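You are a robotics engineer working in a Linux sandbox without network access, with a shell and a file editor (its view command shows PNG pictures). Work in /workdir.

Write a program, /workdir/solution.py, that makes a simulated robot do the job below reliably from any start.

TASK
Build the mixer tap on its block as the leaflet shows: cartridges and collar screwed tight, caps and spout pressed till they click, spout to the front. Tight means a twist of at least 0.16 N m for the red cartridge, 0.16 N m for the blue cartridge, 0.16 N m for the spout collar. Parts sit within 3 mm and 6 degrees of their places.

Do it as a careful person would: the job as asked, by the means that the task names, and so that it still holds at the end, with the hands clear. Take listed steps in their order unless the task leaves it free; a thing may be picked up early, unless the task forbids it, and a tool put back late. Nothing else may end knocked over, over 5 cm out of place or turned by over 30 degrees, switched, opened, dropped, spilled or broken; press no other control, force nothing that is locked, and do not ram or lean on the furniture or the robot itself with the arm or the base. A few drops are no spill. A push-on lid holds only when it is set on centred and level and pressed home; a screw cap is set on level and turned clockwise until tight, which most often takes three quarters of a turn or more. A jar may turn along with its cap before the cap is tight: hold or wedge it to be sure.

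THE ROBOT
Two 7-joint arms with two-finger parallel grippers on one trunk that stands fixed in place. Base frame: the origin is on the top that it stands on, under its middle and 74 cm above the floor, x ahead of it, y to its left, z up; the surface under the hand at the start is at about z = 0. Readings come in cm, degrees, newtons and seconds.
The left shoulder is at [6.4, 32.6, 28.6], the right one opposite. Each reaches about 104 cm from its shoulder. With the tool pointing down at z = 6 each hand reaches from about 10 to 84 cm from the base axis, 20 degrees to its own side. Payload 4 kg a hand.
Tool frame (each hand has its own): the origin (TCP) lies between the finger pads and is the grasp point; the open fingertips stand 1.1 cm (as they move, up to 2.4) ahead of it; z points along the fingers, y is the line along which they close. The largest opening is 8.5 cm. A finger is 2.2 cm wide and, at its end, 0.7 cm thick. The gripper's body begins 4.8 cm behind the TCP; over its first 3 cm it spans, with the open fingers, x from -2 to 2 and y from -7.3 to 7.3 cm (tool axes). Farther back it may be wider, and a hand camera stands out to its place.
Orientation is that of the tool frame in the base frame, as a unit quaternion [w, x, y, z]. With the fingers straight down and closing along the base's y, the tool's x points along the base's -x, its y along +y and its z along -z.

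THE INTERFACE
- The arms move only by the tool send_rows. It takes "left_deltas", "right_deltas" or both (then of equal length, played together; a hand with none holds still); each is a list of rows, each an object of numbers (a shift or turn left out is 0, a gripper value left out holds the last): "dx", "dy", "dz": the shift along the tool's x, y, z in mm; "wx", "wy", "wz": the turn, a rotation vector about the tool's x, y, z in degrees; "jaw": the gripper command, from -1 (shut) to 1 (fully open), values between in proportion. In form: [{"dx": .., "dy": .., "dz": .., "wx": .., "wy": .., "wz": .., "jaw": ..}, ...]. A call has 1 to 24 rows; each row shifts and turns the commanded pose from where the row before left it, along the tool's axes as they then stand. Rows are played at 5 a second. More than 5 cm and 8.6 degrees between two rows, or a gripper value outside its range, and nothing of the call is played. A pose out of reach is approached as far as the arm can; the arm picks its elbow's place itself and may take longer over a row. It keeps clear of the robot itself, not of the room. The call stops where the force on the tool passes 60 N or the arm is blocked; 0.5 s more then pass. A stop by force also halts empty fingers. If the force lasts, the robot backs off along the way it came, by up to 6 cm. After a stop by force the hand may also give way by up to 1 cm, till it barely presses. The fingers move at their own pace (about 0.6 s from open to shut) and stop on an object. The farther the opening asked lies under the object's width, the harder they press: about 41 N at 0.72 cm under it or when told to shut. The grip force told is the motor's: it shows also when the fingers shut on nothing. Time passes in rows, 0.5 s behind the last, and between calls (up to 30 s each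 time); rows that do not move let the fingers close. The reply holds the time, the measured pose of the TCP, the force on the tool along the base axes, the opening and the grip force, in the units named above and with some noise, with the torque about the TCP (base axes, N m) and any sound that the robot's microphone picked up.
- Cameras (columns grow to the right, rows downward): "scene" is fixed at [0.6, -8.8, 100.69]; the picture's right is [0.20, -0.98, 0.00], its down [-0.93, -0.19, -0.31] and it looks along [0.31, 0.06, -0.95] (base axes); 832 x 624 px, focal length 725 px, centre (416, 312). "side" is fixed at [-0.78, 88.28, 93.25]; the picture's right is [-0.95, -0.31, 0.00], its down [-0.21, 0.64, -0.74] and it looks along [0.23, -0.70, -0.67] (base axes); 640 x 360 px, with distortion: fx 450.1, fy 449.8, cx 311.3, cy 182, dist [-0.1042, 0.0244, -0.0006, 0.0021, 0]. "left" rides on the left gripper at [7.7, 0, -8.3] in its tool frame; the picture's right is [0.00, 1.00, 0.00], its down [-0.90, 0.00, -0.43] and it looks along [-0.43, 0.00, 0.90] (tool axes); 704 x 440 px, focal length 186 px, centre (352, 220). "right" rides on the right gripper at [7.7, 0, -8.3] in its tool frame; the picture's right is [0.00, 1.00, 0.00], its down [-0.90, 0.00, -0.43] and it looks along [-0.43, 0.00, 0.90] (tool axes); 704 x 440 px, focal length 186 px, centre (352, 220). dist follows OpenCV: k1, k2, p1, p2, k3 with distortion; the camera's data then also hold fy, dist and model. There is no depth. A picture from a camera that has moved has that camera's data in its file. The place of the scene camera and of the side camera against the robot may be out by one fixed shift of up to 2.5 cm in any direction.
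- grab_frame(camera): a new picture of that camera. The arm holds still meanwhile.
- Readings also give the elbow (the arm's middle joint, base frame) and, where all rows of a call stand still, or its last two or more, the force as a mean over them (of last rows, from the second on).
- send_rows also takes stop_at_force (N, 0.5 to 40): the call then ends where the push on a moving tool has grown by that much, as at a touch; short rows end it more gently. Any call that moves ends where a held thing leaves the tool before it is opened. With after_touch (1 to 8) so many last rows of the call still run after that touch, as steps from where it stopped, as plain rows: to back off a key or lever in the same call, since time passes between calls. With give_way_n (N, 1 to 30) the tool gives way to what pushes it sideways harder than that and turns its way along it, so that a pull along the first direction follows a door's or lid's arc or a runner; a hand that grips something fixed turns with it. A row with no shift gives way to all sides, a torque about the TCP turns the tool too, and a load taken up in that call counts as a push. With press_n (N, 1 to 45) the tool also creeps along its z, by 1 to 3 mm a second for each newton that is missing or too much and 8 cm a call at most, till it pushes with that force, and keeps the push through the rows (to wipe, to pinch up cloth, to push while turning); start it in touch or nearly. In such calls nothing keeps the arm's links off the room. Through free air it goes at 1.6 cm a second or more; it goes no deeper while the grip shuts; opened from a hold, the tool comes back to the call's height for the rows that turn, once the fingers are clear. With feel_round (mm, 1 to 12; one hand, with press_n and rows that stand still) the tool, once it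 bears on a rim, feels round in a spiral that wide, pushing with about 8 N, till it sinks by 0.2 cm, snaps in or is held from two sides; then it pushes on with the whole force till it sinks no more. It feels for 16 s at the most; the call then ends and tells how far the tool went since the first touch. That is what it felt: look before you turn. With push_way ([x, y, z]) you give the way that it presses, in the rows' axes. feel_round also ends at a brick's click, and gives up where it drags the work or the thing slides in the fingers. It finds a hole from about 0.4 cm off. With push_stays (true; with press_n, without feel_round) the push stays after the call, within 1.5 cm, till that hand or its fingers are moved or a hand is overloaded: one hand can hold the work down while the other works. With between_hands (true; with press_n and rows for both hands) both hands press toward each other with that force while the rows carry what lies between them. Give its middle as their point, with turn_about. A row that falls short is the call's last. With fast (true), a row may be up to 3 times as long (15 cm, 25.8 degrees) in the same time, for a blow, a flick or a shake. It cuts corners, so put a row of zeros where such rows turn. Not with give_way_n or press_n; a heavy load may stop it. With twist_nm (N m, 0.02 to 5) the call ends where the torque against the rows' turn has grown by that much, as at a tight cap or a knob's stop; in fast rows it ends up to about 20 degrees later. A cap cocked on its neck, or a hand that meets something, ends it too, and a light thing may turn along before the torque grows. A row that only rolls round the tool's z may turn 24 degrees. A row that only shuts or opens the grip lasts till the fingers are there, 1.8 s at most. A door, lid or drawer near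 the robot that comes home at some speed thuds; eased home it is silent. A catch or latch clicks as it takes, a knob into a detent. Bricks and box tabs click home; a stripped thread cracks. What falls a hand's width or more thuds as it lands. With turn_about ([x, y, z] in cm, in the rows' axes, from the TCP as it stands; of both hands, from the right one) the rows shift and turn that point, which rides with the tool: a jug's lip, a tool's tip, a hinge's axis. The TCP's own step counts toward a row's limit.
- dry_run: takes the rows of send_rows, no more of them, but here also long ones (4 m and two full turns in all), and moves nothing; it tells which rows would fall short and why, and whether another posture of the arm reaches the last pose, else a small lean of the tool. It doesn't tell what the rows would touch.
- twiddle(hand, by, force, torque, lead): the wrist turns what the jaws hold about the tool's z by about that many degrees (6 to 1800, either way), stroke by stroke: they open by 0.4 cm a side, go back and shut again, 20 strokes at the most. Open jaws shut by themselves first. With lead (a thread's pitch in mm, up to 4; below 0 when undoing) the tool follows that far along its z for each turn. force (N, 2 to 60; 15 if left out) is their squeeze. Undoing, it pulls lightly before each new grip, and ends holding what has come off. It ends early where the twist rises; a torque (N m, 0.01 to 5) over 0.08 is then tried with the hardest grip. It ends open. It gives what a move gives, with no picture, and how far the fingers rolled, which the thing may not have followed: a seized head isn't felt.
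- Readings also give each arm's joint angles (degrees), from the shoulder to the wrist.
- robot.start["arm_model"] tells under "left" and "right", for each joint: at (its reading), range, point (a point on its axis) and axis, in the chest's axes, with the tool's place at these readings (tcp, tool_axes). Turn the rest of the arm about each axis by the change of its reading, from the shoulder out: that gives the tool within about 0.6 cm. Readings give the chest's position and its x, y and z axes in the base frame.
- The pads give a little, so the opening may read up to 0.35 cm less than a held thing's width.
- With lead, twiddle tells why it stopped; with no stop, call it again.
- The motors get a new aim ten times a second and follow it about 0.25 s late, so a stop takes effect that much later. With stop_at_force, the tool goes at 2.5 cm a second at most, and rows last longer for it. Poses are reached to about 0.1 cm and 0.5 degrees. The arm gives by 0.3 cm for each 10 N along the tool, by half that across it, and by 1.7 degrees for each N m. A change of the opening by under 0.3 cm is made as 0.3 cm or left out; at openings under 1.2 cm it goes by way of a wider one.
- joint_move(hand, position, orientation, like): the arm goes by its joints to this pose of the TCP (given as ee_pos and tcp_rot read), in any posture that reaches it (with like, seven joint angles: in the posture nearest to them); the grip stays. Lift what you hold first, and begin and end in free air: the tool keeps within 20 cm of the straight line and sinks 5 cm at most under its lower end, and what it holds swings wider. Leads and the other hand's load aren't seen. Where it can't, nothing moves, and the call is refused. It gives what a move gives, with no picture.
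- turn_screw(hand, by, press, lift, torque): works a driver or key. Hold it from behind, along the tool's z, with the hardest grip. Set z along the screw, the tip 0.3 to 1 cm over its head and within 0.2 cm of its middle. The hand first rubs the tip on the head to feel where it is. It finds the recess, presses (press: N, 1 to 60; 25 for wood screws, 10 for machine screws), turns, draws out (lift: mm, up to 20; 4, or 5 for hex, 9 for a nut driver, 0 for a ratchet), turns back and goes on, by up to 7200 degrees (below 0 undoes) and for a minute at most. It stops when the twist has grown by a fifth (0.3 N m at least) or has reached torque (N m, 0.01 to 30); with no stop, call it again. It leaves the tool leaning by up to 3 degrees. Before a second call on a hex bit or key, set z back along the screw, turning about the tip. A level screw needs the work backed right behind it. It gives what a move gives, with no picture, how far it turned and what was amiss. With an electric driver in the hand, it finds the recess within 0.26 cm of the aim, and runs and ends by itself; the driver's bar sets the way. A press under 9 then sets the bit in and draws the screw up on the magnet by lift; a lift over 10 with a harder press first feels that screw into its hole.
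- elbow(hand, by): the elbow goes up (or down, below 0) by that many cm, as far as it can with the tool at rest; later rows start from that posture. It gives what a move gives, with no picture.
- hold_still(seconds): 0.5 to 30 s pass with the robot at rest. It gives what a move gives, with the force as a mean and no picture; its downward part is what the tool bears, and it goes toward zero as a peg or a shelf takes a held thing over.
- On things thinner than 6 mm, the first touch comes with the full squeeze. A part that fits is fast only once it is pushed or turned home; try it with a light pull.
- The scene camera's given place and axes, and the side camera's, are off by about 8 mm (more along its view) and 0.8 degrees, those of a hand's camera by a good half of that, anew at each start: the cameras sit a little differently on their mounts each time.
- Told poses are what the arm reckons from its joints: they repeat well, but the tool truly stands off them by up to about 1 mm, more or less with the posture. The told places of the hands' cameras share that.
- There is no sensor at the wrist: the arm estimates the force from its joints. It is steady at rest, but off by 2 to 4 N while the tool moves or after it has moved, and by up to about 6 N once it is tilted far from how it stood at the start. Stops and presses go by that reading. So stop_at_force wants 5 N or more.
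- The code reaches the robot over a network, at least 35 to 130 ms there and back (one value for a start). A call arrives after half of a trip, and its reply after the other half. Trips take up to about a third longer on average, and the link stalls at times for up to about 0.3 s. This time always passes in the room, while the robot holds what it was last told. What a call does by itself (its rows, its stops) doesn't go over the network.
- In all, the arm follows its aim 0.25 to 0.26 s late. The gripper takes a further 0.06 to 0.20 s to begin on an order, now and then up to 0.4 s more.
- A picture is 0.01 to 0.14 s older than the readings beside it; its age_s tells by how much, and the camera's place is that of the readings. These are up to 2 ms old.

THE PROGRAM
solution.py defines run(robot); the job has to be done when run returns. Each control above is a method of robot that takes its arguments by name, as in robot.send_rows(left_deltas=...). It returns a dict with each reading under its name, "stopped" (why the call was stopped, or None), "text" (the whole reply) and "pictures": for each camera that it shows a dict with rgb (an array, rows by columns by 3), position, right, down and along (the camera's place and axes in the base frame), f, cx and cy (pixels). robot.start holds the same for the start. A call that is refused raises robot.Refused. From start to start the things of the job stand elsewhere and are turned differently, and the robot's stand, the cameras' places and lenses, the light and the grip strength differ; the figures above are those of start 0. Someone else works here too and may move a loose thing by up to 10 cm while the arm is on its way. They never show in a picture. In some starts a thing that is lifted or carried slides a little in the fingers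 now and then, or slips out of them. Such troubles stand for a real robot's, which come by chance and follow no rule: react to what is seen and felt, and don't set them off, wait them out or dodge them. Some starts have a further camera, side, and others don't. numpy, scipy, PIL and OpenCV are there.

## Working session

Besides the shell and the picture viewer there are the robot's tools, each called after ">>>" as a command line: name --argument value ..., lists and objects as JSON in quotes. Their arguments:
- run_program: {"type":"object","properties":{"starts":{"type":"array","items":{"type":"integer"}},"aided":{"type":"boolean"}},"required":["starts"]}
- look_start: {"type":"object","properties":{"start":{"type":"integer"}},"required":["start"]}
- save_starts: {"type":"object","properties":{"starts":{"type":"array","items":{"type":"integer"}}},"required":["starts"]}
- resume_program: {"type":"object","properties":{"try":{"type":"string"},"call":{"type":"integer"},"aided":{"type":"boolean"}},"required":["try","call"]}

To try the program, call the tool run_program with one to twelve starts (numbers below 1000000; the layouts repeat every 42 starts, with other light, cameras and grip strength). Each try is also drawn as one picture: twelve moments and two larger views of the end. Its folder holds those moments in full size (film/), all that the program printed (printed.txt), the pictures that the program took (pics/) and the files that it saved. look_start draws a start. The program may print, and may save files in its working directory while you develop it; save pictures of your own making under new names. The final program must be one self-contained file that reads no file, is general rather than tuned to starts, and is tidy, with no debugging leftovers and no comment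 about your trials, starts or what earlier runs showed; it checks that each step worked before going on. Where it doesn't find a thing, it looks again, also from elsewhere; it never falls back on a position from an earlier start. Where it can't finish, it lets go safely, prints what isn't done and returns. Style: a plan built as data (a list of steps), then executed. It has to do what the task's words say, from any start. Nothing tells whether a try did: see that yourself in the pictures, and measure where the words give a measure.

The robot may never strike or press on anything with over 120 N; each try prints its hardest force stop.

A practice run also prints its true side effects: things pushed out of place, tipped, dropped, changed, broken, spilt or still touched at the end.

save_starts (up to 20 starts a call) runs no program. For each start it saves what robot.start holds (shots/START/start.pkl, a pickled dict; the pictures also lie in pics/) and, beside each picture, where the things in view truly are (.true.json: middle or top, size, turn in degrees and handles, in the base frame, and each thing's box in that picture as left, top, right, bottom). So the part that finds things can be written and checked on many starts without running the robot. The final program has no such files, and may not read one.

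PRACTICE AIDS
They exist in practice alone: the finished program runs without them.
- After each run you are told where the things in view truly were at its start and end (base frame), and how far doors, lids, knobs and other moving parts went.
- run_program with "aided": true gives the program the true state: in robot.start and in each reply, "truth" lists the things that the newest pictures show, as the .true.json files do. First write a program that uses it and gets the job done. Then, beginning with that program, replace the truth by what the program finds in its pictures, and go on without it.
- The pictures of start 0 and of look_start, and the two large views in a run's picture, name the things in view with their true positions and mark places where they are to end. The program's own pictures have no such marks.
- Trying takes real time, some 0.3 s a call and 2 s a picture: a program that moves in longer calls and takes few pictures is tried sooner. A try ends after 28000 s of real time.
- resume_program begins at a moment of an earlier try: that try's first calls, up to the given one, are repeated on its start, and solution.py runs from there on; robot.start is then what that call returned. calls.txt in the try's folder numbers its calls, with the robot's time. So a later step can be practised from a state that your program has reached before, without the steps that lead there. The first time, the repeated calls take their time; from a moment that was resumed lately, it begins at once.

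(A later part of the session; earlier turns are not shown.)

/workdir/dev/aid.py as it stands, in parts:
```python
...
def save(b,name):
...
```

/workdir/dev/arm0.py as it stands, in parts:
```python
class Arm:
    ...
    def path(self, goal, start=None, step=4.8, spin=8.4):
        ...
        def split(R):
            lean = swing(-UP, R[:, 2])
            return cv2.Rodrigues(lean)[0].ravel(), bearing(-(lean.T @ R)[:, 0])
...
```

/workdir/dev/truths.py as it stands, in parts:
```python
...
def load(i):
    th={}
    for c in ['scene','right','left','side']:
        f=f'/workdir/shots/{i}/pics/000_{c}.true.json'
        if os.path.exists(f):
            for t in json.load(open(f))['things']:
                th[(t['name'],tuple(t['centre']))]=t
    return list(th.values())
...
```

```bash
cd /workdir; ls runs/057_start358; ls runs/057_start358/pics | wc -l; head -c 600 runs/057_start358/calls.txt; cat dev/n.sh; cat dev/keep.sh
```

```text
calls.txt
film
film.png
pics
printed.txt
solution.py
266
1 0.1 s grab_frame
2 0.2 s grab_frame
3 0.3 s grab_frame
4 3.4 s send_rows
5 5.8 s joint_move
6 7.9 s joint_move
7 10.1 s joint_move
8 12.5 s joint_move
9 14.8 s joint_move
10 16.1 s send_rows
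11 19.7 s joint_move
12 22.5 s joint_move
13 25.2 s joint_move
14 28.0 s joint_move
15 28.9 s send_rows
16 33.0 s joint_move
17 37.0 s joint_move
18 38.4 s send_rows
19 38.5 s grab_frame
20 41.8 s joint_move
21 41.9 s grab_frame
22 45.5 s joint_move
23 45.5 s grab_frame
24 48.9 s joint_move
25 49.0 s grab_frame
26 53.5 s joint_move
27 53.5 s grab_frame
28 57.3 s joint_move
29 57.4 s grab_frame
30 60.2 s # only the steps with something notable
cd /workdir; W=${W:-600} sh dev/d.sh "$@" | grep -v "^[a-z]* [a-z]* [0-9]*:; take [lr] \(p[0-9]* \)\?c[0-9.]*; \(bore 0.[3-9][0-9]*; \|low [0-9.]*; \)OK z[0-9.]*; $" | sed 's/SET DOWN [a-z]* [a-z]*/SD/g;s/REARRANGE [a-z]* [a-z]*/RE/g;s/socket True/sock/g;s/FITTED spout None socket \[[^]]*\]//' | grep -v "^[a-z]* [a-z]* [0-9]*:; \(RE; take [lr] [tp0-9 ]*c[0-9.]*; SD; \)*take [lr] \(p[0-9]* \)\?c[0-9.]*; \(sock [^;]*; \)\?\(bore 0.[3-9][0-9]*; \|low [0-9.]*; \)OK z[0-9.]*; $"
cd /workdir; for r in "$@"; do mkdir -p data/$r; cp -l runs/$r/pics/*t.png runs/$r/pics/*scene.png data/$r/ 2>/dev/null; done; du -sh data
```

View /workdir/runs/057_start358/film.png

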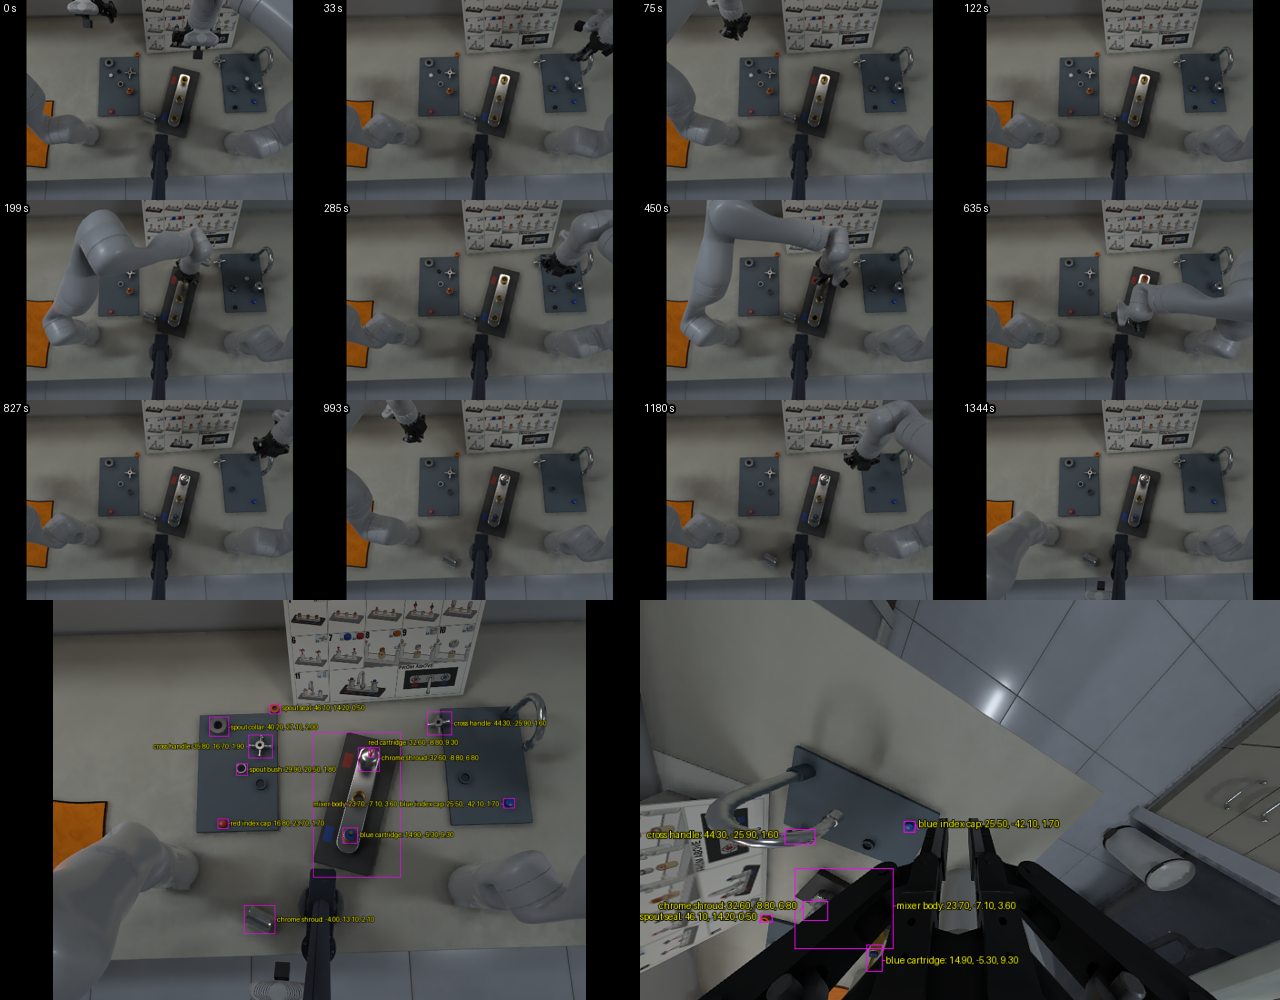

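```bash
cd /workdir && sh dev/keep.sh 057_start358 057_start377 >/dev/null; cat src/g_stock.py
```

```text
# ----------------------------------------------------------------------------------------------
# Keeping track of the parts
# ----------------------------------------------------------------------------------------------

def around(place, reach):
    return lambda points: norm((points - place)[..., :2]) < reach


def floors_about(bench, place):
    return sorted({bench.floor(place + 3.2 * heading(a)) for a in range(0, 360, 45)})


def backdrop(bench, but=None):
    """The known things that show in a picture or hide something in it."""
    corners = [rod(low, high, 0.3) for slab in bench.surfaces[:3] for low, high in slab.corners().reshape(4, 2, 3)]
    return [solid for solid in bench.solids(but=but) if isinstance(solid, Tube)] + placed([BODY[1], *LABELS], bench.block) + [bench.leaflet] + corners


def prepare(bench, views, hide_spout=True):
    """Keeps the spout and the edges of the mats and the block from being taken for parts."""
    for view in views:
        for slab in bench.surfaces[:3]:
            view.discount(slab)
        for piece in (piece for part in bench.parts if hide_spout and part.kind is SPOUT and not part.held for piece in part.pieces):
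            view.hide(piece.corners(), 3)
    return views


def seen_again(bench, part, views):
    """The part as these views show it, at or right beside its last place."""
    views = best_views(views, part.middle)
    if not views:
        return replace(part, merit=0.0)
    screens = near(backdrop(bench, but=part), part.middle, 12)
    shifts = grid(0.6, 0.1)
    scores = scan(part.kind.pieces, views, part.pose.p[None], part.pose.R[None], shifts, screens)[0]
    return max(settle(part.kind, part.pose.shifted(shifts[scores.argmax()]), views, screens, floors_about(bench, part.middle)),
               key=lambda found: found.merit, default=replace(part, merit=0.0))


def take_stock(bench, views, area, doubted=lambda points: False):
    """Brings the loose parts in an area of the station up to date. Those at a doubted place are identified afresh.
    A match counts for less where the hand has reached for its like in vain."""
    def region(points):
        return area(points) & (bench.top.distance(points) < 0)

    def lacking(parts):
        return [kind for kind in KINDS.values() if kind is not SPOUT for _ in range(kind.count - sum(part.kind is kind for part in parts))]

    def credit(part):
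        misses = sum(miss.kind is part.kind and norm(miss.middle - part.middle) < 1.2 for miss in bench.misses)
        return part.merit * 0.8 ** misses

    views, earlier = prepare(bench, views), []
    for part in bench.loose:
        if part.kind is not SPOUT and region(part.middle) and best_views(views, part.middle):
            again = seen_again(bench, part, views)
            bench.parts.remove(part)
            (bench.parts if again.merit > SURE and not doubted(part.middle) else earlier).append(again)
    for kind, cup in zip((KINDS["red cartridge"], KINDS["blue cartridge"]), bench.extras[1:]):
        if kind in lacking(bench.parts):
            bench.parts += [part for part in [seen_again(bench, Part(kind, cup.frame), views)] if part.merit > SURE]
    wanted = lacking([part for part in bench.parts if part.fitted or part.held or region(part.middle)])
    missing = lacking([part for part in bench.parts if part.fitted or part.held or part.merit > SURE])
    found = find_parts(views, wanted, missing, earlier, backdrop(bench), region, lambda place: floors_about(bench, place), credit)
    bench.parts = [part for part in bench.parts if part not in bench.loose or part.kind is SPOUT or not any(overlap(part, new) for new in found)] + found
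    bench.blots = unexplained(views, backdrop(bench), region) + [place for place in bench.blots if not region(place)]


def find_spout(mat, views):
    """The spout, which stands in a holder near a corner of its mat."""
    pieces, foot, shifts = SPOUT.pieces + [HOLDER], mat(HOLDER_PLACE), grid(0.3, 0.1)
    turns = np.array([mat.R @ turn(UP, spin) for spin in range(0, 360, 4)])
    scores = scan(pieces, views, np.tile(foot, (len(turns), 1)), turns, shifts, spacing=0.3)
    k, cell = np.unravel_index(scores.argmax(), scores.shape)
    poses = [refine(pieces, Pose(start, turns[k]), views, (0.05, 0.05, 0, 0, 0, 3), reaches=(reach, 0.7 * reach, 2, 1.5, 1.2), spacing=0.25)
             for start, reach in itertools.product((foot, foot + shifts[cell]), (2.5, 5))]
    return max((Part(SPOUT, pose, 5 * agreement(SPOUT.pieces, pose, views)) for pose in poses), key=lambda part: part.merit)


def at_rest(pieces, pose, ground):
    """The pose in which a flat thing comes to lie when it is lowered onto the ground in this level pose."""
    balls = load_balls(placed(pieces, pose))
    points, radii = balls[:, :3] * [1, 1, 0], balls[:, 3]
    heights = [radii]
    for solid in ground:
        top = solid.frame(solid.high * UP)[2]
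        beside = np.maximum(solid.distance(points + (top - 0.01) * UP), 0)
        heights.append((beside < 0.7 * radii) * (top + np.sqrt(np.abs(radii ** 2 - beside ** 2))))
    rows = points - at_height(pose.p, -1)
    dx, dy, z = linprog(rows.mean(0), -rows, -np.max(heights, axis=0), bounds=(None, None)).x
    return Pose(at_height(pose.p, z), swing(UP, [-dx, -dy, 1]) @ pose.R)


def find_fallen_spout(places, views, ground):
    """The spout where it lies: first the middle of its arch, near one of these places, and then the way in which its stem points.
    Thinner copies of it stand for the streaks of light along it."""
    def likeliest(shapes, middle, reach, lies, rises=(0,)):
        poses = [at_rest(whole, Pose(middle, turn(UP, yaw) @ turn(X, side)), ground) for yaw, side in lies]
        shifts = np.vstack([grid(reach, 0.12) + rise * UP for rise in rises])
        scores = sum(scan(pieces, views, np.array([pose.p for pose in poses]), np.array([pose.R for pose in poses]), shifts, spacing=0.4) for pieces in shapes)
        k, cell = np.unravel_index(scores.argmax(), scores.shape)
        return scores.max(), poses[k].shifted(shifts[cell]), lies[k]

    def best(found, count):
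        return sorted(found, key=lambda each: -each[0])[:count]

    whole, *thinner = (placed(spout_pieces(radius), offset(*-ARCH)) for radius in (0.92, 0.45, 0.15))
    found = [likeliest([whole[2:]], place, 4, [(yaw, 90) for yaw in range(0, 360, 30)], (-0.8, 0, 0.8)) for place in places]
    found = [likeliest([whole, thinner[0]], pose.p, 1.5, [(yaw, side) for yaw in range(0, 360, 5)]) for _, pose, _ in best(found, 3) for side in (90, -90)]
    for reach in (1.0, 0.4):
        found = [likeliest([whole, *thinner], pose.p + start, reach, [(yaw + by, side) for by in range(-6, 7, 2)])
                 for _, pose, (yaw, side) in best(found, 2) for start in grid(reach, reach)]
    pose = refine(whole, best(found, 1)[0][1], views, (0.1, 0.1, 0.02, 0.2, 0.2, 1), reaches=(2, 1.5, 1))
    return Part(SPOUT, pose @ whole[0].frame, 3 * agreement(whole, pose, views))


def view_mats(bench, wider):
    spread, height = 1 + 0.45 * wider, (22, 19, 24)[wider]
    return [[view for x, y in ((-11, -7), (0, -7), (11, -7), (11, 7), (0, 7), (-11, 7))
             for view in bench.look_from(bench.by_distance(mat.p), mat([spread * x, spread * y, height]))] for mat in bench.mats]


def by_the_mats(bench, reach):
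    return lambda points: np.min([slab.distance(points) for slab in bench.surfaces[:2]], axis=0) < reach


def seek_mat(near, views):
    """The mat's exact pose near a guess."""
    yaws = bearing(near.R[:, 0]) + np.arange(-24, 25, 2)
    scores = rectangle_scores(brightening(views, MAT.high, 0.7), MAT.half, yaws) * around(near.p, 12)(MAP)
    k, *cell = np.unravel_index(scores.argmax(), scores.shape)
    return refine([MAT], level(MAP[tuple(cell)], yaws[k]), views, (1, 1, 0, 0, 0, 2), reaches=(8, 5, 3, 2, 1.5), spacing=0.3)


def survey(bench):
    """Finds the mats exactly, then the spout, and then the other parts."""
    left, right = view_mats(bench, 0)
    if min(len(left), len(right)) < 2:
        raise NoWay("the mats can't be viewed")
    bench.mats = [seek_mat(mat, views) for mat, views in zip(bench.mats, (left, right))]
    bench.leaflet = leaflet(find_leaflet(left + right, middle_of(bench.mats)), 21.6)
    bench.extras = [replace(HOLDER, frame=bench.mats[1] @ offset(*HOLDER_PLACE)), *(placed([cup], mat)[0] for cup, mat in zip(CUPS, bench.mats))]
    bench.parts = [find_spout(bench.mats[1], right)] + [part for part in bench.parts if part.kind is not SPOUT]
    take_stock(bench, left + right, by_the_mats(bench, 9))


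def ring_of_views(bench, place, radius, height, bearings):
    """Views of a place from these sides of it, or from beside them or farther off where something is in the way."""
    tall = [piece for part in bench.parts if part.kind is SPOUT and norm((part.pose.p - place)[:2]) > 1 for piece in part.pieces]
    patch, views = place + grid(2.5, 1.25), []
    for side in bearings:
        eyes = [at_height(place + (radius + out) * heading(side + aside), height) for out in (0, 5) for aside in (0, 25, -25, 50, -50)]
        eyes = [eye for eye in eyes if not any(around(eye, 3.5)(view.eye) for view in views)]
        eyes.sort(key=lambda eye: sum(piece.blocks(patch, eye + rise * UP).any() for piece in tall for rise in (0, 7)))
        views += next(filter(None, (bench.look_from(bench.by_distance(place), eye, place) for eye in eyes)), [])
    return views


def near_sides(bench, place):
    """Three bearings from which the nearer arm views a place with ease."""
    return bearing(place - bench.by_distance(place)[0].shoulder) + np.array([-100, 0, 100])


def inspect(bench, place):
    """Looks closely at what lies at a place and round it; from other sides where the hand has reached there in vain."""
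    aside = (0, 35, -35)[sum(around(place, 5)(miss.middle) for miss in bench.misses) % 3]
    views = ring_of_views(bench, at_height(place, 2), 6.5, 16.5, near_sides(bench, place) + aside)
    take_stock(bench, views, around(place, 9), around(place, 2.5))
    return views


def pin_down(bench, part, views):
    """Tries every way in which the part may rest. One that does not stand is also viewed from both of its ends."""
    def likeliest(views):
        turns, screens = ways_to_rest(part.kind), near(backdrop(bench, but=part), part.middle, 12)
        found = match_kind(part.kind, [part.middle] * len(turns), turns, 1.0, best_views(views, part.middle), screens, floors_about(bench, part.middle))
        return max(found + [seen_again(bench, part, views)], key=lambda each: each.merit).pose

    part.pose = likeliest(views)
    if part.tilt > 3:
        ends = ring_of_views(bench, part.middle, 5 + part.kind.height, 15, bearing(part.pose.axis) + np.array([0, 180]))
        part.pose = likeliest(views + prepare(bench, ends))
    return part


def look_around(bench, place):
    views = [view for a in (45, 135, 225, 315) for view in bench.look_from(bench.by_distance(place), at_height(place + 10 * heading(a), 22))]
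    take_stock(bench, views, around(place, 16))


def turns_up(bench, kind, place, merit=FAIR):
    """Whether a look round a place finds one more loose part of this kind than was known."""
    def count(merit):
        return sum(part.kind is kind and part.merit > merit for part in bench.loose)

    known = count(0)
    look_around(bench, place)
    return count(merit) > known


def leads(bench, kind):
    """Places at which a part of this kind may lie. When they run out it looks again, from elsewhere and more widely."""
    for wider in range(3):
        if wider:
            bench.misses.clear()
            take_stock(bench, sum(view_mats(bench, wider), []), by_the_mats(bench, 9 + 9 * wider))
        visited = []
        while len(visited) < 8:
            likely = sorted((part for part in bench.loose if part.kind is kind or part.merit < SURE and part.kind is not SPOUT), key=lambda part: -part.merit)
            places = [part.middle for part in likely if part.kind is kind] + bench.blots[:4] + [part.middle for part in likely[::-1]] + bench.blots
            places = [place for place in places if not any(around(place, 2)(other) for other in visited)]
            if not places:
                break
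            visited.append(places[0])
            yield places[0]


def locate_spout(bench):
    """The spout in its holder, or else where it was laid down or has fallen on its way to the block."""
    def views_of(place, radius, height):
        return prepare(bench, ring_of_views(bench, place, radius, height, near_sides(bench, place) + bench.dice.uniform(-30, 30)), False)

    holder = bench.mats[1](HOLDER_PLACE)
    ground = bench.surfaces + bench.extras + [part.pieces[0] for part in bench.parts if part.kind.pieces is COLLAR]
    places = [part.pose(ARCH) for part in bench.parts if part.kind is SPOUT and part.tilt > 3]
    places += [holder + share * (bench.block.p - holder) for share in (0.4, -0.2, 0.9, 1.4)]
    for place, (radius, aside) in zip(places, itertools.cycle(((9, 0), (14, 45), (14, -45)))):
        spout = find_spout(bench.mats[1], ring_of_views(bench, holder + 9 * UP, radius, 26, near_sides(bench, holder) + aside))
        if spout.merit < FAIR:
            views = views_of(place, 7, 28)
            arch = find_fallen_spout(place + grid(22, 5.5), views, ground).pose(ARCH)
            spout = find_fallen_spout([arch], views + views_of(arch, 9, 22), ground)
        if spout.merit > FAIR:
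            bench.parts = [spout] + [part for part in bench.parts if part.kind is not SPOUT]
            return spout
    raise Lost("the spout is not to be seen")


def locate(bench, kind):
    """A loose part of this kind, seen closely just now."""
    if kind is SPOUT:
        return locate_spout(bench)
    for place in leads(bench, kind):
        def lying_there():
            return [part for part in bench.loose if part.kind is kind and around(place, 4)(part.middle)]

        expected = lying_there()
        views = inspect(bench, place)
        found = [part for part in lying_there() if part not in expected]
        if found:
            return pin_down(bench, max(found, key=lambda part: part.merit), views)
        if expected:
            look_around(bench, place)
    raise Lost(f"no {kind.name} is to be seen")
```

```bash
cd /workdir && cat src/g_bench.py; ls runs/057_start358/pics | tail -8
```

```text
# ----------------------------------------------------------------------------------------------
# The bench: what is known of it, and safe ways to move and look over it
# ----------------------------------------------------------------------------------------------

CAMERA = np.array([7.7, 0.0, -8.3])
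CEILING = 27.0


class Bench:
    def __init__(self, robot):
        self.link = Link(robot)
        self.arms = [Arm(self.link, side) for side in ("left", "right")]
        self.working, self.parts, self.extras, self.blots = [], [], [], []
        self.grips_tried, self.dead_ends, self.misses = [], [], []
        self.berth = 5.0
        self.mats = self.block = self.leaflet = None
        self.dice = np.random.default_rng(0)

    @property
    def loose(self):
        return [part for part in self.parts if not part.held and not part.fitted]

    @property
    def surfaces(self):
        return [replace(MAT, frame=mat) for mat in self.mats] + placed(BODY[:2], self.block)

    @property
    def top(self):
        """The space over the station's stretch of the table."""
        return Slab((32, norm(self.mats[0].p - self.mats[1].p) / 2 + 27), -1.0, 20.0, middle_of(self.mats))

    def floor(self, place):
        return max([0.0] + [slab.high for slab in self.surfaces if slab.distance(at_height(place, slab.high - 0.01)) < 0])

    def solids(self, arm=None, but=None):
        """Everything that is in an arm's way. Another arm that works counts as being at its rest."""
        solids = fixtures(middle_of(self.mats), self.arms) + self.surfaces[:2] + placed(BODY, self.block) + [self.leaflet] + self.extras
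        solids += [piece for part in self.parts if part is not but and not part.held for piece in part.pieces]
        for other in self.arms:
            if arm and other is not arm:
                solids += arm_pieces(other, other.posture(self.resting_pose(other)) if other in self.working else other.angles)
        return solids

    def crowd(self):
        """The space in which a loose part may stand without having been seen there."""
        return [Slab(np.add(MAT.half, 11), 0.0, 6.5, mat) for mat in self.mats]

    def leeway(self):
        return [Slab((8.0, 2.8), 0.0, SPOUT.height, part.pose @ offset(5.2)) for part in self.parts if part.kind is SPOUT and not part.held]

    def hand(self, arm):
        balls = hand_balls(arm.opening)
        return np.vstack([balls, load_balls(placed(arm.load.kind.pieces, arm.hold))]) if arm.load else balls

    def by_distance(self, place):
        return sorted(self.working, key=lambda arm: norm((arm.shoulder - place)[:2]))

    # Moving

    def go(self, arm, goal):
        """Takes the tool to a pose while the other arm rests."""
        for other in self.working:
            if other is not arm:
                self.rest(other)
        self.travel(arm, goal)

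    def crossing(self, arm, start, angles, goal):
        """The lowest poses above a start and a goal between which a move by the joints is clear, or None.
        Only its ends may lie in the leeway beside the spout. It may stay as near to a tall thing as the start is."""
        hand, solids, ways = self.hand(arm), self.solids(arm) + self.crowd(), []
        tall = np.array([solid.corners()[:, 2].max() > 25 for solid in solids])
        slack = tall * np.maximum(1 - gaps(arm_balls(arm, angles, hand), solids), 0)
        for height in np.arange(min(start.p[2], goal.p[2], CEILING), CEILING + 6, 1.5):
            up, over = (Pose(at_height(pose.p, max(height, pose.p[2])), pose.R) for pose in (start, goal))
            first, last = angles if up.p[2] <= start.p[2] + 0.2 else arm.posture(up), arm.posture(over)
            if first is not None and last is not None:
                balls = sweep(arm, first, last, hand)
                steps = np.arange(len(balls))
                allowed = np.maximum(2.5 - 0.7 * np.minimum(steps, steps[::-1]), 0) * (height > 19)
                beside = [(room + allowed).min() for room in gaps(balls, self.leeway())]
                ways.append((min([*gaps(balls, solids).min(1) + slack, *beside]), up, over))
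                if ways[-1][0] > 1.8:
                    break
        gap, up, over = max(ways, key=lambda way: way[0], default=(0, None, None))
        return (up, over, goal) if gap > 0.7 else None

    def route(self, arm, goal):
        """One crossing to the goal, or else two, with the arm drawn in between them."""
        direct = self.crossing(arm, arm.aim, arm.angles, goal)
        if direct:
            return [direct]
        here, there = (bearing(pose.p - arm.shoulder) for pose in (arm.aim, goal))
        vias = [self.resting_pose(arm, away) for away in (there, here, (here + there) / 2)]
        vias += [Pose(at_height(arm.shoulder + 45 * heading(away), 24), pose.R) for away, pose in ((here, arm.aim), (there, goal))]
        for via in (via for via in vias if arm.posture(via) is not None):
            legs = [self.crossing(arm, arm.aim, arm.angles, via), self.crossing(arm, via, arm.posture(via), goal)]
            if all(legs):
                return legs
        self.dead_ends.append(goal)
        raise NoWay("there is no clear way")

    def travel(self, arm, goal):
        """Takes the tool to a pose in free air: straight up as far as needed, across by the joints, straight down."""
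        if arm.posture(goal) is None:
            raise NoWay("the place is out of reach")
        for up, over, end in self.route(arm, goal):
            if up.p[2] > arm.aim.p[2] + 0.2:
                unhindered(arm.glide(up))
            unhindered(arm.swing_to(over))
            if over.p[2] > end.p[2]:
                unhindered(arm.glide(end, 2.0))

    def resting_pose(self, arm, away=None):
        away = np.sign(arm.shoulder[1]) * 55 if away is None else away
        return Pose(at_height(arm.shoulder + 32 * heading(away), 24), tool_axes(away + 180))

    def rest(self, arm):
        goal = self.resting_pose(arm)
        if norm(arm.pose.p - goal.p) > 3:
            self.travel(arm, goal)

    def out_of_the_way(self, arm, solids):
        """Postures in which the whole arm is beside the station, well above the table and off the wall."""
        station, hand = middle_of(self.mats), self.hand(arm)
        for angles in (any_posture(arm, self.dice) for _ in range(800)):
            balls = arm_balls(arm, angles, hand)
            ahead, aside, height = station.inverse()(balls[:, :3]).T
            if np.abs(aside).min() > 60 and ahead.max() < 18 and height.min() > 20 and gaps(balls, solids).min() > 2.5:
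                yield angles

    def make_ready(self, arm):
        """Brings an arm that has room to work to its rest; one that stands too near the wall only gets out of the way.
        The station is known only roughly as yet, so the ledge is given a berth: wider after a touch, narrower if it leaves no way."""
        station = middle_of(self.mats)
        works, solids = station.inverse()(arm.shoulder)[0] < -10, self.solids(arm) + placed([LEDGE], station @ offset(-self.berth))
        goals = [arm.posture(self.resting_pose(arm))] if works else list(self.out_of_the_way(arm, solids))
        arm.jaws(NARROW)
        hops = hops_to(arm, goals, self.hand(arm), solids, self.dice)
        if not hops:
            self.berth -= 0.7
            raise NoWay("the arm can't get to its rest")
        for angles in hops:
            before = arm.pose, arm.angles
            reply = arm.swing_to(arm.skeleton(angles)[2], angles)
            if reply["stopped"] or "leant" in reply["text"]:
                self.berth += 2
                arm.swing_to(*before)
                raise Trouble("the arm has met something")
        self.working += [arm] * bool(works)

    # Looking

    def vantages(self, arm, eye, target, pitches, roll):
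        """Clear poses of the tool from which the camera, at this place or little above it, shows the target."""
        hand, solids = self.hand(arm), self.solids(arm) + self.crowd() + self.leeway()
        options = []
        for rise, (rank, pitch), yaw in itertools.product((0, 2, 4, 7, 10, 14), enumerate(pitches), range(0, 360, 20)):
            axes = tool_axes(yaw, pitch)
            pose = Pose(eye + rise * UP - axes @ CAMERA, axes)
            x, y, z = pose.inverse()(target) - CAMERA
            angles = arm.posture(pose) if pose.p[2] < CEILING and -0.4 < x / z < 0.25 and abs(y) < z else None
            if angles is not None:
                options.append((rise + rank + abs(angles[6] - roll) / 30, pose, angles))
        for _, pose, angles in sorted(options, key=lambda option: option[0]):
            column = np.vstack([carried(hand, pose.shifted(rise * UP)) for rise in np.arange(0, max(20 - pose.p[2], 1), 4)])
            can_rise = arm.posture(pose.shifted(max(21 - pose.p[2], 0) * UP)) is not None
            if can_rise and gaps(np.vstack([column, arm_balls(arm, angles, hand)]), solids).min() > 1.9:
                yield pose

    def look_from(self, arms, eye, target=None, pitches=(0, -15, 15, -30), roll=None):
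        """The views, one or none, that the first able arm takes from about this place."""
        target = at_height(eye, 0) if target is None else target
        for arm in arms:
            for pose in itertools.islice(self.vantages(arm, eye, target, pitches, arm.angles[6] if roll is None else roll), 3):
                with suppress(NoWay):
                    self.go(arm, pose)
                    return [arm.look()]
        return []

    def find_station(self):
        views = [View(self.link.call("grab_frame", camera="scene")["pictures"]["scene"])] + [arm.look() for arm in self.arms]
        self.mats = find_mats(views)
        self.block = find_block(views, self.mats)
        self.leaflet = leaflet(middle_of(self.mats) @ offset(16), 27)
        self.extras = [Slab((21, 16), 0.0, high, mat) for mat, high in zip(self.mats, (7.5, 19.0))] + [Slab((15, 5), 0.0, 7.5, self.block)]

    def gauge(self, arm):
        """Views the sockets from all sides, to learn how this hand's camera sits and where this arm finds the block."""
        views = self.look_from([arm], at_height(self.block.p, 27), pitches=(15, 0, -15), roll=-130)
        found = [seek_block(views, guess, 4, 10) for guess in (self.block, find_block(views, self.mats))]
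        self.block = max((block @ level((0, 0), half) for block in found for half in (0, 180)),
                         key=lambda block: agreement(MARKS, block, views) + label_score(block, views))
        for along, height, roll in ((-7, 19, -140), (0, 23, -90), (4, 21, -35), (7, 19, 35), (0, 20, 90), (-4, 22, 140)):
            eye = self.block([along + self.dice.uniform(-2, 2), 0, height])
            outward = unit(at_height(eye - arm.shoulder, 0))
            views += self.look_from([arm], eye + 4.5 * turn(UP, -roll) @ outward, pitches=(0, -12), roll=roll)
        try:
            arm.mount, self.block = calibrate(views, self.block)
        except Trouble:
            self.block = find_block(views, self.mats)
            raise
        arm.block = self.block

    def follow_block(self, arm):
        """Finds the block again after it has been moved, and with it the parts that are fitted to it."""
        views = [view for along in (-6, 6) for view in self.look_from([arm], self.block([along, 0, 29]))]
        block = seek_block(views, self.block, 11, 40)
        if agreement(MARKS, block, views) < 0.25:
            raise Lost("the block is not to be seen")
        for part in self.parts:
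            if part.fitted:
                part.pose = block @ self.block.inverse() @ part.pose
        self.block = block
        for each in self.working:
            each.block = block
623_left.json
623_left.png
625_left.json
625_left.png
627_left.json
627_left.png
629_left.json
629_left.png
```

```bash
cd /workdir && cat src/d_search.py; cat src/f_room.py
```

```text
# ----------------------------------------------------------------------------------------------
# Finding the parts
# ----------------------------------------------------------------------------------------------

HUES = {"red": 0.0, "orange": -42.0, "blue": 128.0}
FAIR, SURE = 0.7, 1.2       # merits of a match


def paint_match(view, points, paint):
    """From -1 to 1: how well the picture's colour at the points suits a paint."""
    r, g, b = np.moveaxis(np.log(view.colour(points) + 14), -1, 0)
    strength, light = np.hypot(r - g, b - g), (r + g + b) / 3 - view.brightness
    if paint in HUES:
        miss = np.abs(wrap(np.degrees(np.arctan2(b - g, r - g)) - HUES[paint]))
        return np.clip(np.minimum(strength / 0.15 - 2, (24 - miss) / 8), -1, 1)
    match = np.minimum((0.36 - strength) / 0.1, {"black": -(light + 0.75) / 0.2, "light": (light + 1.0) / 0.3, "grey": (light + 1.4) / 0.3}[paint])
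    return np.clip(match, -1, 1)


def paint_score(kind, pose, views, screens=()):
    """How well the part's first piece shows the kind's paint: at its end, or on its side if that is coloured and faces the view."""
    tube, matches = kind.pieces[0], []
    ring = (max(tube.bore, 0.45 * tube.radius) + tube.radius) / 2 * np.array([heading(a) for a in range(0, 360, 30)])
    for view in views:
        eye = pose.inverse()(view.eye)
        points = pose(ring + np.clip(eye[2], tube.low + 0.12, tube.high - 0.12) * UP)
        if kind.paint in HUES and abs(unit(eye)[2]) < 0.45:
            points = pose([at_height(tube.radius * heading(bearing(eye) + a), 0.4 * tube.low + 0.6 * tube.high) for a in range(-50, 51, 10)])
        seen = view.sees(points)
        for piece in [*placed(kind.pieces[1:], pose), *screens]:
            seen &= ~piece.blocks(points, view.eye)
        matches += list(paint_match(view, points[seen], kind.paint))
    return (np.sum(matches) + (kind.paint == "grey")) / (len(matches) + 2)


def mesh_bonus(pose, views, shifts):
    """For each shift of a filter, a factor that rises above 1 where its mesh clearly shows darker than the rims beside it."""
    total, count = 0.0, 2.0
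    for view in views:
        eye = unit(pose.inverse()(view.eye))
        ways = np.array([heading(bearing(eye) + a) for a in range(-60, 61, 15)])
        points = pose(0.93 * ways[:, None] + np.outer((0.16, 0.6, 1.04), UP))
        moves, weight = view.project(pose.p + shifts) - view.project(pose.p), ways @ eye * view.sees(points).all(1)
        low, mesh, high = np.log(sample(view.rgb, view.project(points) + moves[:, None, None])[..., 1] + 14.0).T
        total += weight @ np.clip((np.minimum(low, high) - mesh) / 0.15, -1, 1)
        count += weight.sum()
    return np.maximum(total / count + 0.6, 1)


def hole_bonus(pose, views):
    """A factor above 1 where the hole in a cap's underside shows dark, and below 1 where it should but does not."""
    total, count = 0.0, 0.3
    for view in views:
        facing = max(-unit(pose.inverse()(view.eye))[2] - 0.15, 0) * view.sees(pose.p)
        hole, ring = (np.log(view.colour(pose([r * heading(a) for a in range(0, 360, 45)])) + 14).mean() for r in (0.2, 0.72))
        total, count = total + facing * np.clip((ring - hole) / 0.2 - 1, -1, 1), count + facing
    return 1 + 0.4 * total / count


def merit_of(kind, pose, views, screens=()):
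    """How strongly the pictures speak for a part in this pose: by how much of its outline shows, and by its colour."""
    found = length = 0.0
    for view in views:
        _, uv, normals, weight = outline(kind.pieces, pose, view, 0.15, screens)
        found += 0.15 * weight @ (sample(view.edges, uv)[:, :2] * doubled(normals)).sum(-1)
        length += 0.15 * weight.sum()
    paint = np.clip(0.6 + 0.8 * paint_score(kind, pose, views, screens), 0, 1.3 if kind.paint in HUES else 1)
    if kind.pieces is FILTER:
        paint *= mesh_bonus(pose, views, grid(0, 1)).item()
    if kind.pieces is CAP:
        paint *= hole_bonus(pose, views)
    return paint / kind.contrast * found / (length + 4) ** 0.6 / (len(views) + 0.5) ** 0.4


def ways_to_rest(kind):
    """Turns in which a part may stand, lean on an edge, lie, or stand on its head."""
    step = 15 if kind.pieces is FILTER or kind.pieces is CAP else 30 if kind.height < 2 else 12 if kind.round else 45
    turns = [np.eye(3)] + [turn(heading(a), tilt) for tilt in kind.tilts for a in range(0, 180 if tilt == 90 and kind.reversible else 360, step)]
    turns += [] if kind.reversible else [turn(X, 180)]
    return np.array([R @ turn(UP, spin) for R in turns for spin in ((0,) if kind.round else range(0, 90, 13))])


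def underside(kind, R):
    """How far under its middle a part's lowest point lies, when it is turned so."""
    pieces = placed(kind.pieces, Pose(-R @ (kind.height / 2 * UP), R))
    rims = [min(piece.radius, kind.width / 2) * norm(piece.frame.axis[:2]) - piece.frame(z * UP)[2]
            for piece in pieces for z in (piece.low, piece.high)]
    return max(kind.height / 2 * abs(R[2, 2]), *rims)


def near(solids, place, reach):
    return [solid for solid in solids if solid.distance(place) < reach]


def best_views(views, place, count=5):
    """The nearest views that show a place."""
    around = place + np.array([X, -X, Y, -Y, UP, -UP])
    return sorted((view for view in views if view.sees(around).all() and norm(view.eye - place) < 42), key=lambda view: norm(view.eye - place))[:count]


def settle(kind, pose, views, screens, floors):
    """Refines a part's pose, and sets it square on one of the floors if it nearly stands or lies there."""
    centred = placed(kind.pieces, offset(0, 0, -kind.height / 2))
    pose = refine(centred, pose @ offset(0, 0, kind.height / 2), views, (0.5, 0.5, 0.3, 8, 8, 8), screens, (3, 2.2, 1.6, 1.2), 0.25)
    if kind.reversible and pose.axis[2] < 0:
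        pose = Pose(pose.p, pose.R @ turn(X, 180))
    leans = pose.p[2] - underside(kind, pose.R) > floors[0] - 0.3 and angle_between(pose.axis, UP) > 9
    options = [(pose, 0.95 if len(floors) > 1 else 0.8)] if leans else []
    for axis in (UP, -UP, unit(at_height(pose.axis, 0))):
        if angle_between(pose.axis, axis) < 14:
            R = swing(pose.axis, axis) @ pose.R
            rest = Pose(at_height(pose.p, min(np.add(floors, underside(kind, R)), key=lambda z: abs(z - pose.p[2]))), R)
            options.append((refine(centred, rest, views, (0.5, 0.5, 0, 0, 0, 8), screens, (2, 1.4, 1), 0.2), 1.0))
    poses = [(pose @ offset(0, 0, -kind.height / 2), trust * (0.85 if pose.axis[2] < -0.5 else 1)) for pose, trust in options]
    return [Part(kind, pose, trust * merit_of(kind, pose, views, screens)) for pose, trust in poses]


def match_kind(kind, middles, turns, reach, views, screens, floors):
    """The likeliest poses of this kind of part, near these places of its middle and turns."""
    def rated(places, turns, shifts):
        bonus = [mesh_bonus(Pose(p, R), views, shifts) ** 2 for p, R in zip(places, turns)] if kind.pieces is FILTER else 1
        return scan(kind.pieces, views, places, turns, shifts, screens, 0.25) * bonus

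    places = np.array([at_height(middle, floors[0] + underside(kind, R)) - kind.height / 2 * R[:, 2] for middle, R in zip(middles, turns)])
    shifts, nudges = np.vstack([grid(reach, 0.15) + (z - floors[0]) * UP for z in {*floors, np.mean(floors)}]), grid(0.6, 0.1)
    scores, found = rated(places, turns, shifts), []
    order = np.argsort(-scores.max(1))
    _, best_by_tilt = np.unique(turns[order, 2, 2].round(), return_index=True)
    for k in {*order[:1 + len(turns) // 18], *order[best_by_tilt]}:
        if scores[k].max() > max(0.1, 0.7 * scores.max()):
            place = places[k] + shifts[scores[k].argmax()]
            place += nudges[rated(place[None], turns[k][None], nudges).argmax()]
            found += settle(kind, Pose(place, turns[k]), views, screens, floors)
    return found


def match_blot(kind, blot, upright, views, screens, floors):
    """The likeliest poses of this kind of part at a blot. A long part that lies makes its blots at its ends."""
    if np.mean([(paint_match(view, blot + 1.7 * UP + grid(2.0, 0.3), kind.paint) > 0.3).sum() > 4 for view in views]) < 0.4:
        return []
    guesses = [(blot + along * R[:, 2], R) for R in ways_to_rest(kind) if R[2, 2] > 0.99 or not upright
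               for along in ((-2.2, 2.2) if kind.height * norm(R[:2, 2]) > 5 else (0,))]
    return match_kind(kind, *map(np.array, zip(*guesses)), 0.8 + 0.8 * kind.radius, views, screens, floors)


def unexplained(views, known, region):
    """Places in the region at which all views show curved edges that belong to nothing known, the strongest first."""
    totals, counts = np.zeros((2, 2, *MAP.shape[:2]), np.float32)
    for view in views:
        free = view.free.copy()
        for piece in known:
            cv2.fillConvexPoly(free, view.hull(piece.corners()), 0)
        free = cv2.erode(free, np.ones((7, 7), np.uint8))
        power = norm(view.edges[..., 2:]) + 1e-9
        edges = view.edges[..., 2:] * (np.clip(np.sqrt(power) / 0.07 - 0.3, 0, 1) * free / power)[..., None]
        spread = 0.55 * view.focal[0] / view.eye[2]
        strength = np.maximum(cv2.GaussianBlur(norm(edges), (0, 0), spread) - norm(cv2.GaussianBlur(edges, (0, 0), spread)), 0)
        for k, z in enumerate((1.6, 5.5)):
            uv = view.project(MAP + z * UP)
            weight = sample(free, uv) / norm(MAP + z * UP - view.eye) ** 3
            totals[k] += weight * np.log(cv2.GaussianBlur(sample(strength, uv), (0, 0), 0.6 / CELL) + 0.003)
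            counts[k] += weight
    field = (np.exp(totals / (counts + 1e-12)) * (counts > 36.0 ** -3)).max(0) * region(MAP)
    cells = np.argwhere((field == cv2.dilate(field, np.ones((7, 7), np.uint8))) & (field > 0.06))
    blots = [MAP[tuple(cell)] for cell in sorted(cells, key=lambda cell: -field[tuple(cell)])]
    return [blot for blot in blots if not near(known, blot + 1.7 * UP, 0.5)]


def overlap(a, b):
    return any(gaps(load_balls(one.pieces) * [1, 1, 1, 0.4], other.pieces).min() < 0 for one, other in ((a, b), (b, a)))


def find_parts(views, wanted, missing, earlier, known, region, floors_at, credit):
    """The wanted kinds of parts, as far as the views show them. Those that clearly stand upright are found first.
    A fair match is enough for the kinds that are not known to lie elsewhere. Earlier finds get the benefit of the doubt."""
    chosen, found, tried = [], [], []
    for upright, kinds, least in ((True, wanted, SURE), (False, missing, SURE), (False, missing, FAIR)):
        def lacks(kind):
            return kinds.count(kind) > sum(part.kind is kind for part in chosen)

        solids = known + [piece for part in chosen for piece in part.pieces]
        sought = [kind for kind in dict.fromkeys(kinds) if lacks(kind)]
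        for blot in unexplained(views, solids, region)[:6 + 3 * len(sought)] if sought else ():
            close = best_views(views, blot + 2 * UP)
            if close and not any(norm(blot - other) < 1 for other in tried):
                tried += [] if upright else [blot]
                for kind in sought:
                    found += match_blot(kind, blot, upright, close, near(solids, blot, 12), floors_at(blot))
        for part in sorted(found + earlier * (not upright), key=lambda part: -credit(part) * (1.15 if part in earlier else 1)):
            if credit(part) > least and lacks(part.kind) and not any(overlap(part, other) for other in chosen):
                chosen.append(part)
    return chosen


# ----------------------------------------------------------------------------------------------
# Keeping clear
# ----------------------------------------------------------------------------------------------

TABLE, WALL, LEDGE = Slab((200, 200), -10.0, 0.0), Slab((20, 200), 0.0, 200.0, offset(57)), Slab((20, 200), 66.0, 120.0, offset(34))
EFFORT = np.array([1, 1, 1, 1, 0, 0, 0.4])      # how much a turn of each joint counts
WRIST = np.array([(0, 0, -10, 4.4), (-4, 0, -11, 2.2), (5.5, 0, -11, 2.4), (8.5, 0, -10, 2.6), *((0, 0, z, 4.6) for z in (-14, -18, -22, -26, -31))])


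def hand_balls(opening):
    """Balls (x, y, z, radius) that make up the hand and the wrist, in the tool's frame. All but the fingers'
    balls are a little larger than life."""
    half, tip = opening / 2, tip_reach(opening)
    balls = list(WRIST)
    for side in (-1, 1):
        balls += [(x, side * (half + 0.37), tip - 0.37 - 0.7 * k, 0.37) for x in (-0.73, 0, 0.73) for k in range(4)]
        for x in (-1, 1):
            balls += [(1.05 * x, side * (half + y), tip - 0.05, 0.05) for y in (0.05, 0.7)]
            balls += [(0.6 * x, side * (half + 0.9), tip - z, 0.6) for z in (1.8, 3.0)]
            balls += [(x, side * (half + 1.2), tip - 4.7, 1.1), (0.5 * x, side * (half + 2.3), tip - 5.6, 1.3)]
        balls += [(0, side * (half / 2 + 3.3), -7, 2.3), (5.6, side * 2.6, -14.5, 2.6)]
    return np.array(balls, float)


def load_balls(pieces):
    return np.array([(*piece.frame(z * UP), piece.radius) for piece in pieces
                     for z in np.linspace(piece.low, piece.high, 2 + int((piece.high - piece.low) / 2))])


def carried(balls, pose):
    return np.column_stack([pose(balls[:, :3]), balls[:, 3]])


def arm_balls(arm, angles, hand):
    elbow, wrist, tool = arm.skeleton(angles)
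    limbs = np.vstack([np.linspace(arm.shoulder, elbow, 8)[3:], np.linspace(elbow, wrist, 7)[1:]])
    return np.vstack([carried(hand, tool), np.column_stack([limbs, np.full(len(limbs), 5.5)]), [*elbow, 7.5]])


def arm_pieces(arm, angles):
    elbow, wrist, tool = arm.skeleton(angles)
    return [rod(arm.shoulder, elbow, 6.5), rod(elbow, wrist, 6.5), rod(wrist - 5 * tool.axis, tool(2 * UP), 7.3), rod(tool([5, 0, -11]), tool([11, 0, -11]), 5)]


def gaps(balls, solids):
    """The gap to each solid, for each set of balls in balls[..., ball, 4]."""
    return np.array([(solid.distance(balls[..., :3]) - balls[..., 3]).min(-1) for solid in solids])


def sweep(arm, start, end, hand):
    """The arm's balls at every few degrees of a move by the joints."""
    return np.array([arm_balls(arm, angles, hand) for angles in np.linspace(start, end, 2 + int(np.abs(end - start).max() / 6))])


def hanging(angles, bend=1):
    """The same posture, but with the wrist bent, one way or the other, so that the tool points down."""
    down = -(turn(Y, angles[1]) @ turn(UP, angles[2]) @ turn(Y, angles[3]))[2]
    return np.array([*angles[:4], bearing(bend * down), bend * angle_between(down, UP), angles[6]])


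def any_posture(arm, dice):
    """A random posture with the tool hanging at a middling height."""
    while True:
        angles = hanging(dice.uniform(arm.LIMITS * [-1, -1, -1, 0.25, -1, -1, -1], arm.LIMITS))
        if (np.abs(angles) < 0.97 * arm.LIMITS).all() and arm.skeleton(angles)[2].p[2] > 20:
            return angles


def can_hop(arm, start, end, hand, solids):
    """Whether the arm has room for a move by the joints, or gains some by it."""
    elbow, _, tool = arm.skeleton(end)
    whirls = abs(end[4] - start[4]) > (40 if end[5] * start[5] > 0 else 220)
    if whirls or (np.abs(end) > arm.LIMITS).any() or tool.p[2] < 16 or gaps(carried(hand, tool), [rod(arm.shoulder, elbow, 8)]) < 0:
        return False
    room = gaps(sweep(arm, start, end, hand), solids)
    return (room.min(1) >= np.minimum(room[:, 0] - 0.3, 2.5)).all() and (room[:, -1] >= np.minimum(room[:, 0] + 1, 2.5)).all()


def hops_toward(arm, start, target, hand, solids):
    """Postures on the way from one to another, a short move apart. The wrist takes the target's bend as soon as it can."""
    for between in np.linspace(start, target, 2 + int(np.abs((target - start) * EFFORT).max() / 20))[1:]:
        ends = [hanging(between, bend) for bend in dict.fromkeys(np.sign([target[5], start[5]]))]
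        start = next((end for end in ends if can_hop(arm, start, end, hand, solids)), None)
        if start is None:
            return
        yield start


def hops_to(arm, goals, hand, solids, dice):
    """Postures that lead from the arm's own to one of the goals, if any do. Two random trees grow from the ends till they meet."""
    def grow(tree, target):
        path = min(tree, key=lambda path: norm((path[-1] - target) * EFFORT))
        for end in hops_toward(arm, path[-1], target, hand, solids):
            path = path + [end]
            tree.append(path)
        return path

    trees = [[arm.angles]], [[goal] for goal in goals]
    for k in range(8000 if goals else 0):
        target = any_posture(arm, dice) if k else goals[0]
        one = grow(trees[k % 2], target)
        other = grow(trees[1 - k % 2], one[-1])
        if norm(one[-1] - other[-1]) < 1e-6:
            path = (one + other[-2::-1])[::-1 if k % 2 else 1]
            break
    else:
        return []
    for _ in range(150):
        i, j = np.sort(dice.choice(len(path), 2, replace=False))
        cut = list(hops_toward(arm, path[i], path[j], hand, solids))
        if cut and norm(cut[-1] - path[j]) < 1e-6:
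            path[i + 1:j + 1] = cut
    return path[1:]


def fixtures(station, arms):
    """The table, the wall and its ledge, the arms' columns and the robot's mast."""
    columns = [Tube(radius, low, high, frame=offset(*arm.shoulder[:2])) for arm in arms for radius, low, high in ((5, 0, 20), (7.5, 20, 34))]
    mast = [Tube(6.0, 0.0, 12.0), Slab((10.5, 3.5), 9.0, 14.0, offset(-1)), rod((0, 0, 12), (-20, 0, 97), 3.0)]
    return placed([TABLE, WALL, LEDGE], station) + columns + mast
```

```bash
cd /workdir && awk '$2>820 && $2<1000' runs/057_start358/calls.txt | awk '{printf "%s:%s:%s ", $1,$2,substr($4,1,5)}'; echo; ls runs/057_start358/pics/*.png | xargs -n1 basename | awk -F_ '$1>400 && $1<520' | tr '\n' ' '; ls runs/057_start358/film; cat runs/057_start358/pics/629_left.json
```

```text
391:821.8:send_ 392:823.0:send_ 393:824.0:send_ 394:826.8:joint 395:829.7:joint 396:833.6:joint 397:837.5:joint 398:837.6:grab_ 399:839.1:joint 400:839.2:grab_ 401:840.7:joint 402:840.8:grab_ 403:850.2:joint 404:850.2:grab_ 405:852.8:joint 406:852.9:grab_ 407:854.5:send_ 408:861.9:joint 409:862.9:send_ 410:863.0:grab_ 411:865.4:joint 412:865.4:grab_ 413:877.7:joint 414:877.8:grab_ 415:879.2:joint 416:879.3:grab_ 417:881.0:joint 418:881.1:grab_ 419:895.5:joint 420:895.6:grab_ 421:898.7:joint 422:898.8:grab_ 423:910.7:joint 424:914.6:joint 425:918.3:joint 426:921.9:joint 427:923.5:send_ 428:925.2:send_ 429:925.3:grab_ 430:928.7:send_ 431:930.4:send_ 432:932.2:send_ 433:933.2:send_ 434:935.0:send_ 435:936.1:send_ 436:939.9:joint 437:943.5:joint 438:946.7:joint 439:949.9:joint 440:950.0:grab_ 441:954.2:joint 442:954.3:grab_ 443:956.0:send_ 444:960.3:joint 445:962.8:send_ 446:962.9:grab_ 447:965.6:joint 448:965.7:grab_ 449:992.9:joint 450:997.5:joint 
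404_right.png 406_right.png 410_right.png 416_right.png 423_right.png 446_left.png 448_left.png 450_left.png 452_left.png 454_left.png 458_left.png 460_left.png 463_left.png 465_left.png 467_left.png 469_left.png 471_left.png 479_right.png 490_left.png 492_left.png 496_left.png 498_left.png 505_right.png 511_left.png 513_left.png 00_0s.png
01_33s.png
02_75s.png
03_122s.png
04_199s.png
05_285s.png
06_450s.png
07_635s.png
08_827s.png
09_993s.png
10_1180s.png
11_1344s.png
{"position": [-11.16, 5.78, 21.88], "right": [0.0032, -1.0, -0.0011], "down": [-0.9025, -0.0033, 0.4308], "along": [-0.4308, -0.0003, -0.9025], "f": 185.7, "cx": 352.0, "cy": 220.0, "age_s": 0.046}
```

```bash
cd /workdir && python3 - <<'E'
from PIL import Image
import json
d='runs/057_start358/pics/'
fs=['467_left','469_left','471_left','490_left']
import glob,os
al=sorted(glob.glob(d+'*.png'),key=lambda f:int(os.path.basename(f).split('_')[0]))
for f in al:
    n=int(os.path.basename(f).split('_')[0])
    if 440<n<520: print(os.path.basename(f), json.load(open(f[:-3]+'json'))['position'], json.load(open(f[:-3]+'json'))['along'])
im=Image.new('RGB',(1408,880))
for k,f in enumerate(['471_left','479_right','490_left','492_left']):
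    im.paste(Image.open(d+f+'.png').point(lambda v:min(255,int(v*1.6))),((k%2)*704,(k//2)*440))
im.save('/tmp/v.png')
E
```

```text
446_left.png [4.44, 6.48, 18.5] [0.1162, 0.6379, -0.7614]
448_left.png [12.1, 0.11, 18.46] [-0.113, 0.6396, -0.7603]
450_left.png [16.95, 8.77, 18.49] [-0.3263, 0.559, -0.7622]
452_left.png [17.97, 13.39, 21.94] [-0.4307, 0.0013, -0.9025]
454_left.png [3.73, 13.54, 21.93] [-0.4, 0.1445, -0.905]
458_left.png [4.0, -0.54, 28.94] [0.2132, 0.3744, -0.9024]
460_left.png [18.01, -0.52, 21.9] [0.0773, 0.4228, -0.9029]
463_left.png [8.91, 4.74, 18.48] [0.5012, 0.4155, -0.7591]
465_left.png [17.53, -0.44, 18.49] [0.3235, 0.5645, -0.7594]
467_left.png [20.94, 8.86, 20.45] [-0.0725, 0.4222, -0.9036]
469_left.png [12.58, -4.56, 17.0] [0.6503, 0.0035, -0.7596]
471_left.png [18.33, 15.89, 18.98] [0.6111, -0.2249, -0.759]
479_right.png [17.5, 13.71, 15.68] [-0.1509, -0.5616, -0.8135]
490_left.png [22.04, 12.18, 21.94] [-0.3273, 0.2757, -0.9038]
492_left.png [7.93, 12.08, 21.89] [-0.4057, 0.1467, -0.9022]
496_left.png [8.14, -2.13, 21.92] [-0.0726, -0.4246, -0.9024]
498_left.png [22.25, -2.2, 21.95] [-0.0732, -0.4201, -0.9045]
505_right.png [-4.19, 9.21, 16.42] [0.2193, 0.3663, -0.9043]
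511_left.png [3.77, 0.84, 30.41] [0.0772, 0.4245, -0.9022]
513_left.png [8.36, 7.22, 16.45] [-0.4963, 0.4171, -0.7614]
```

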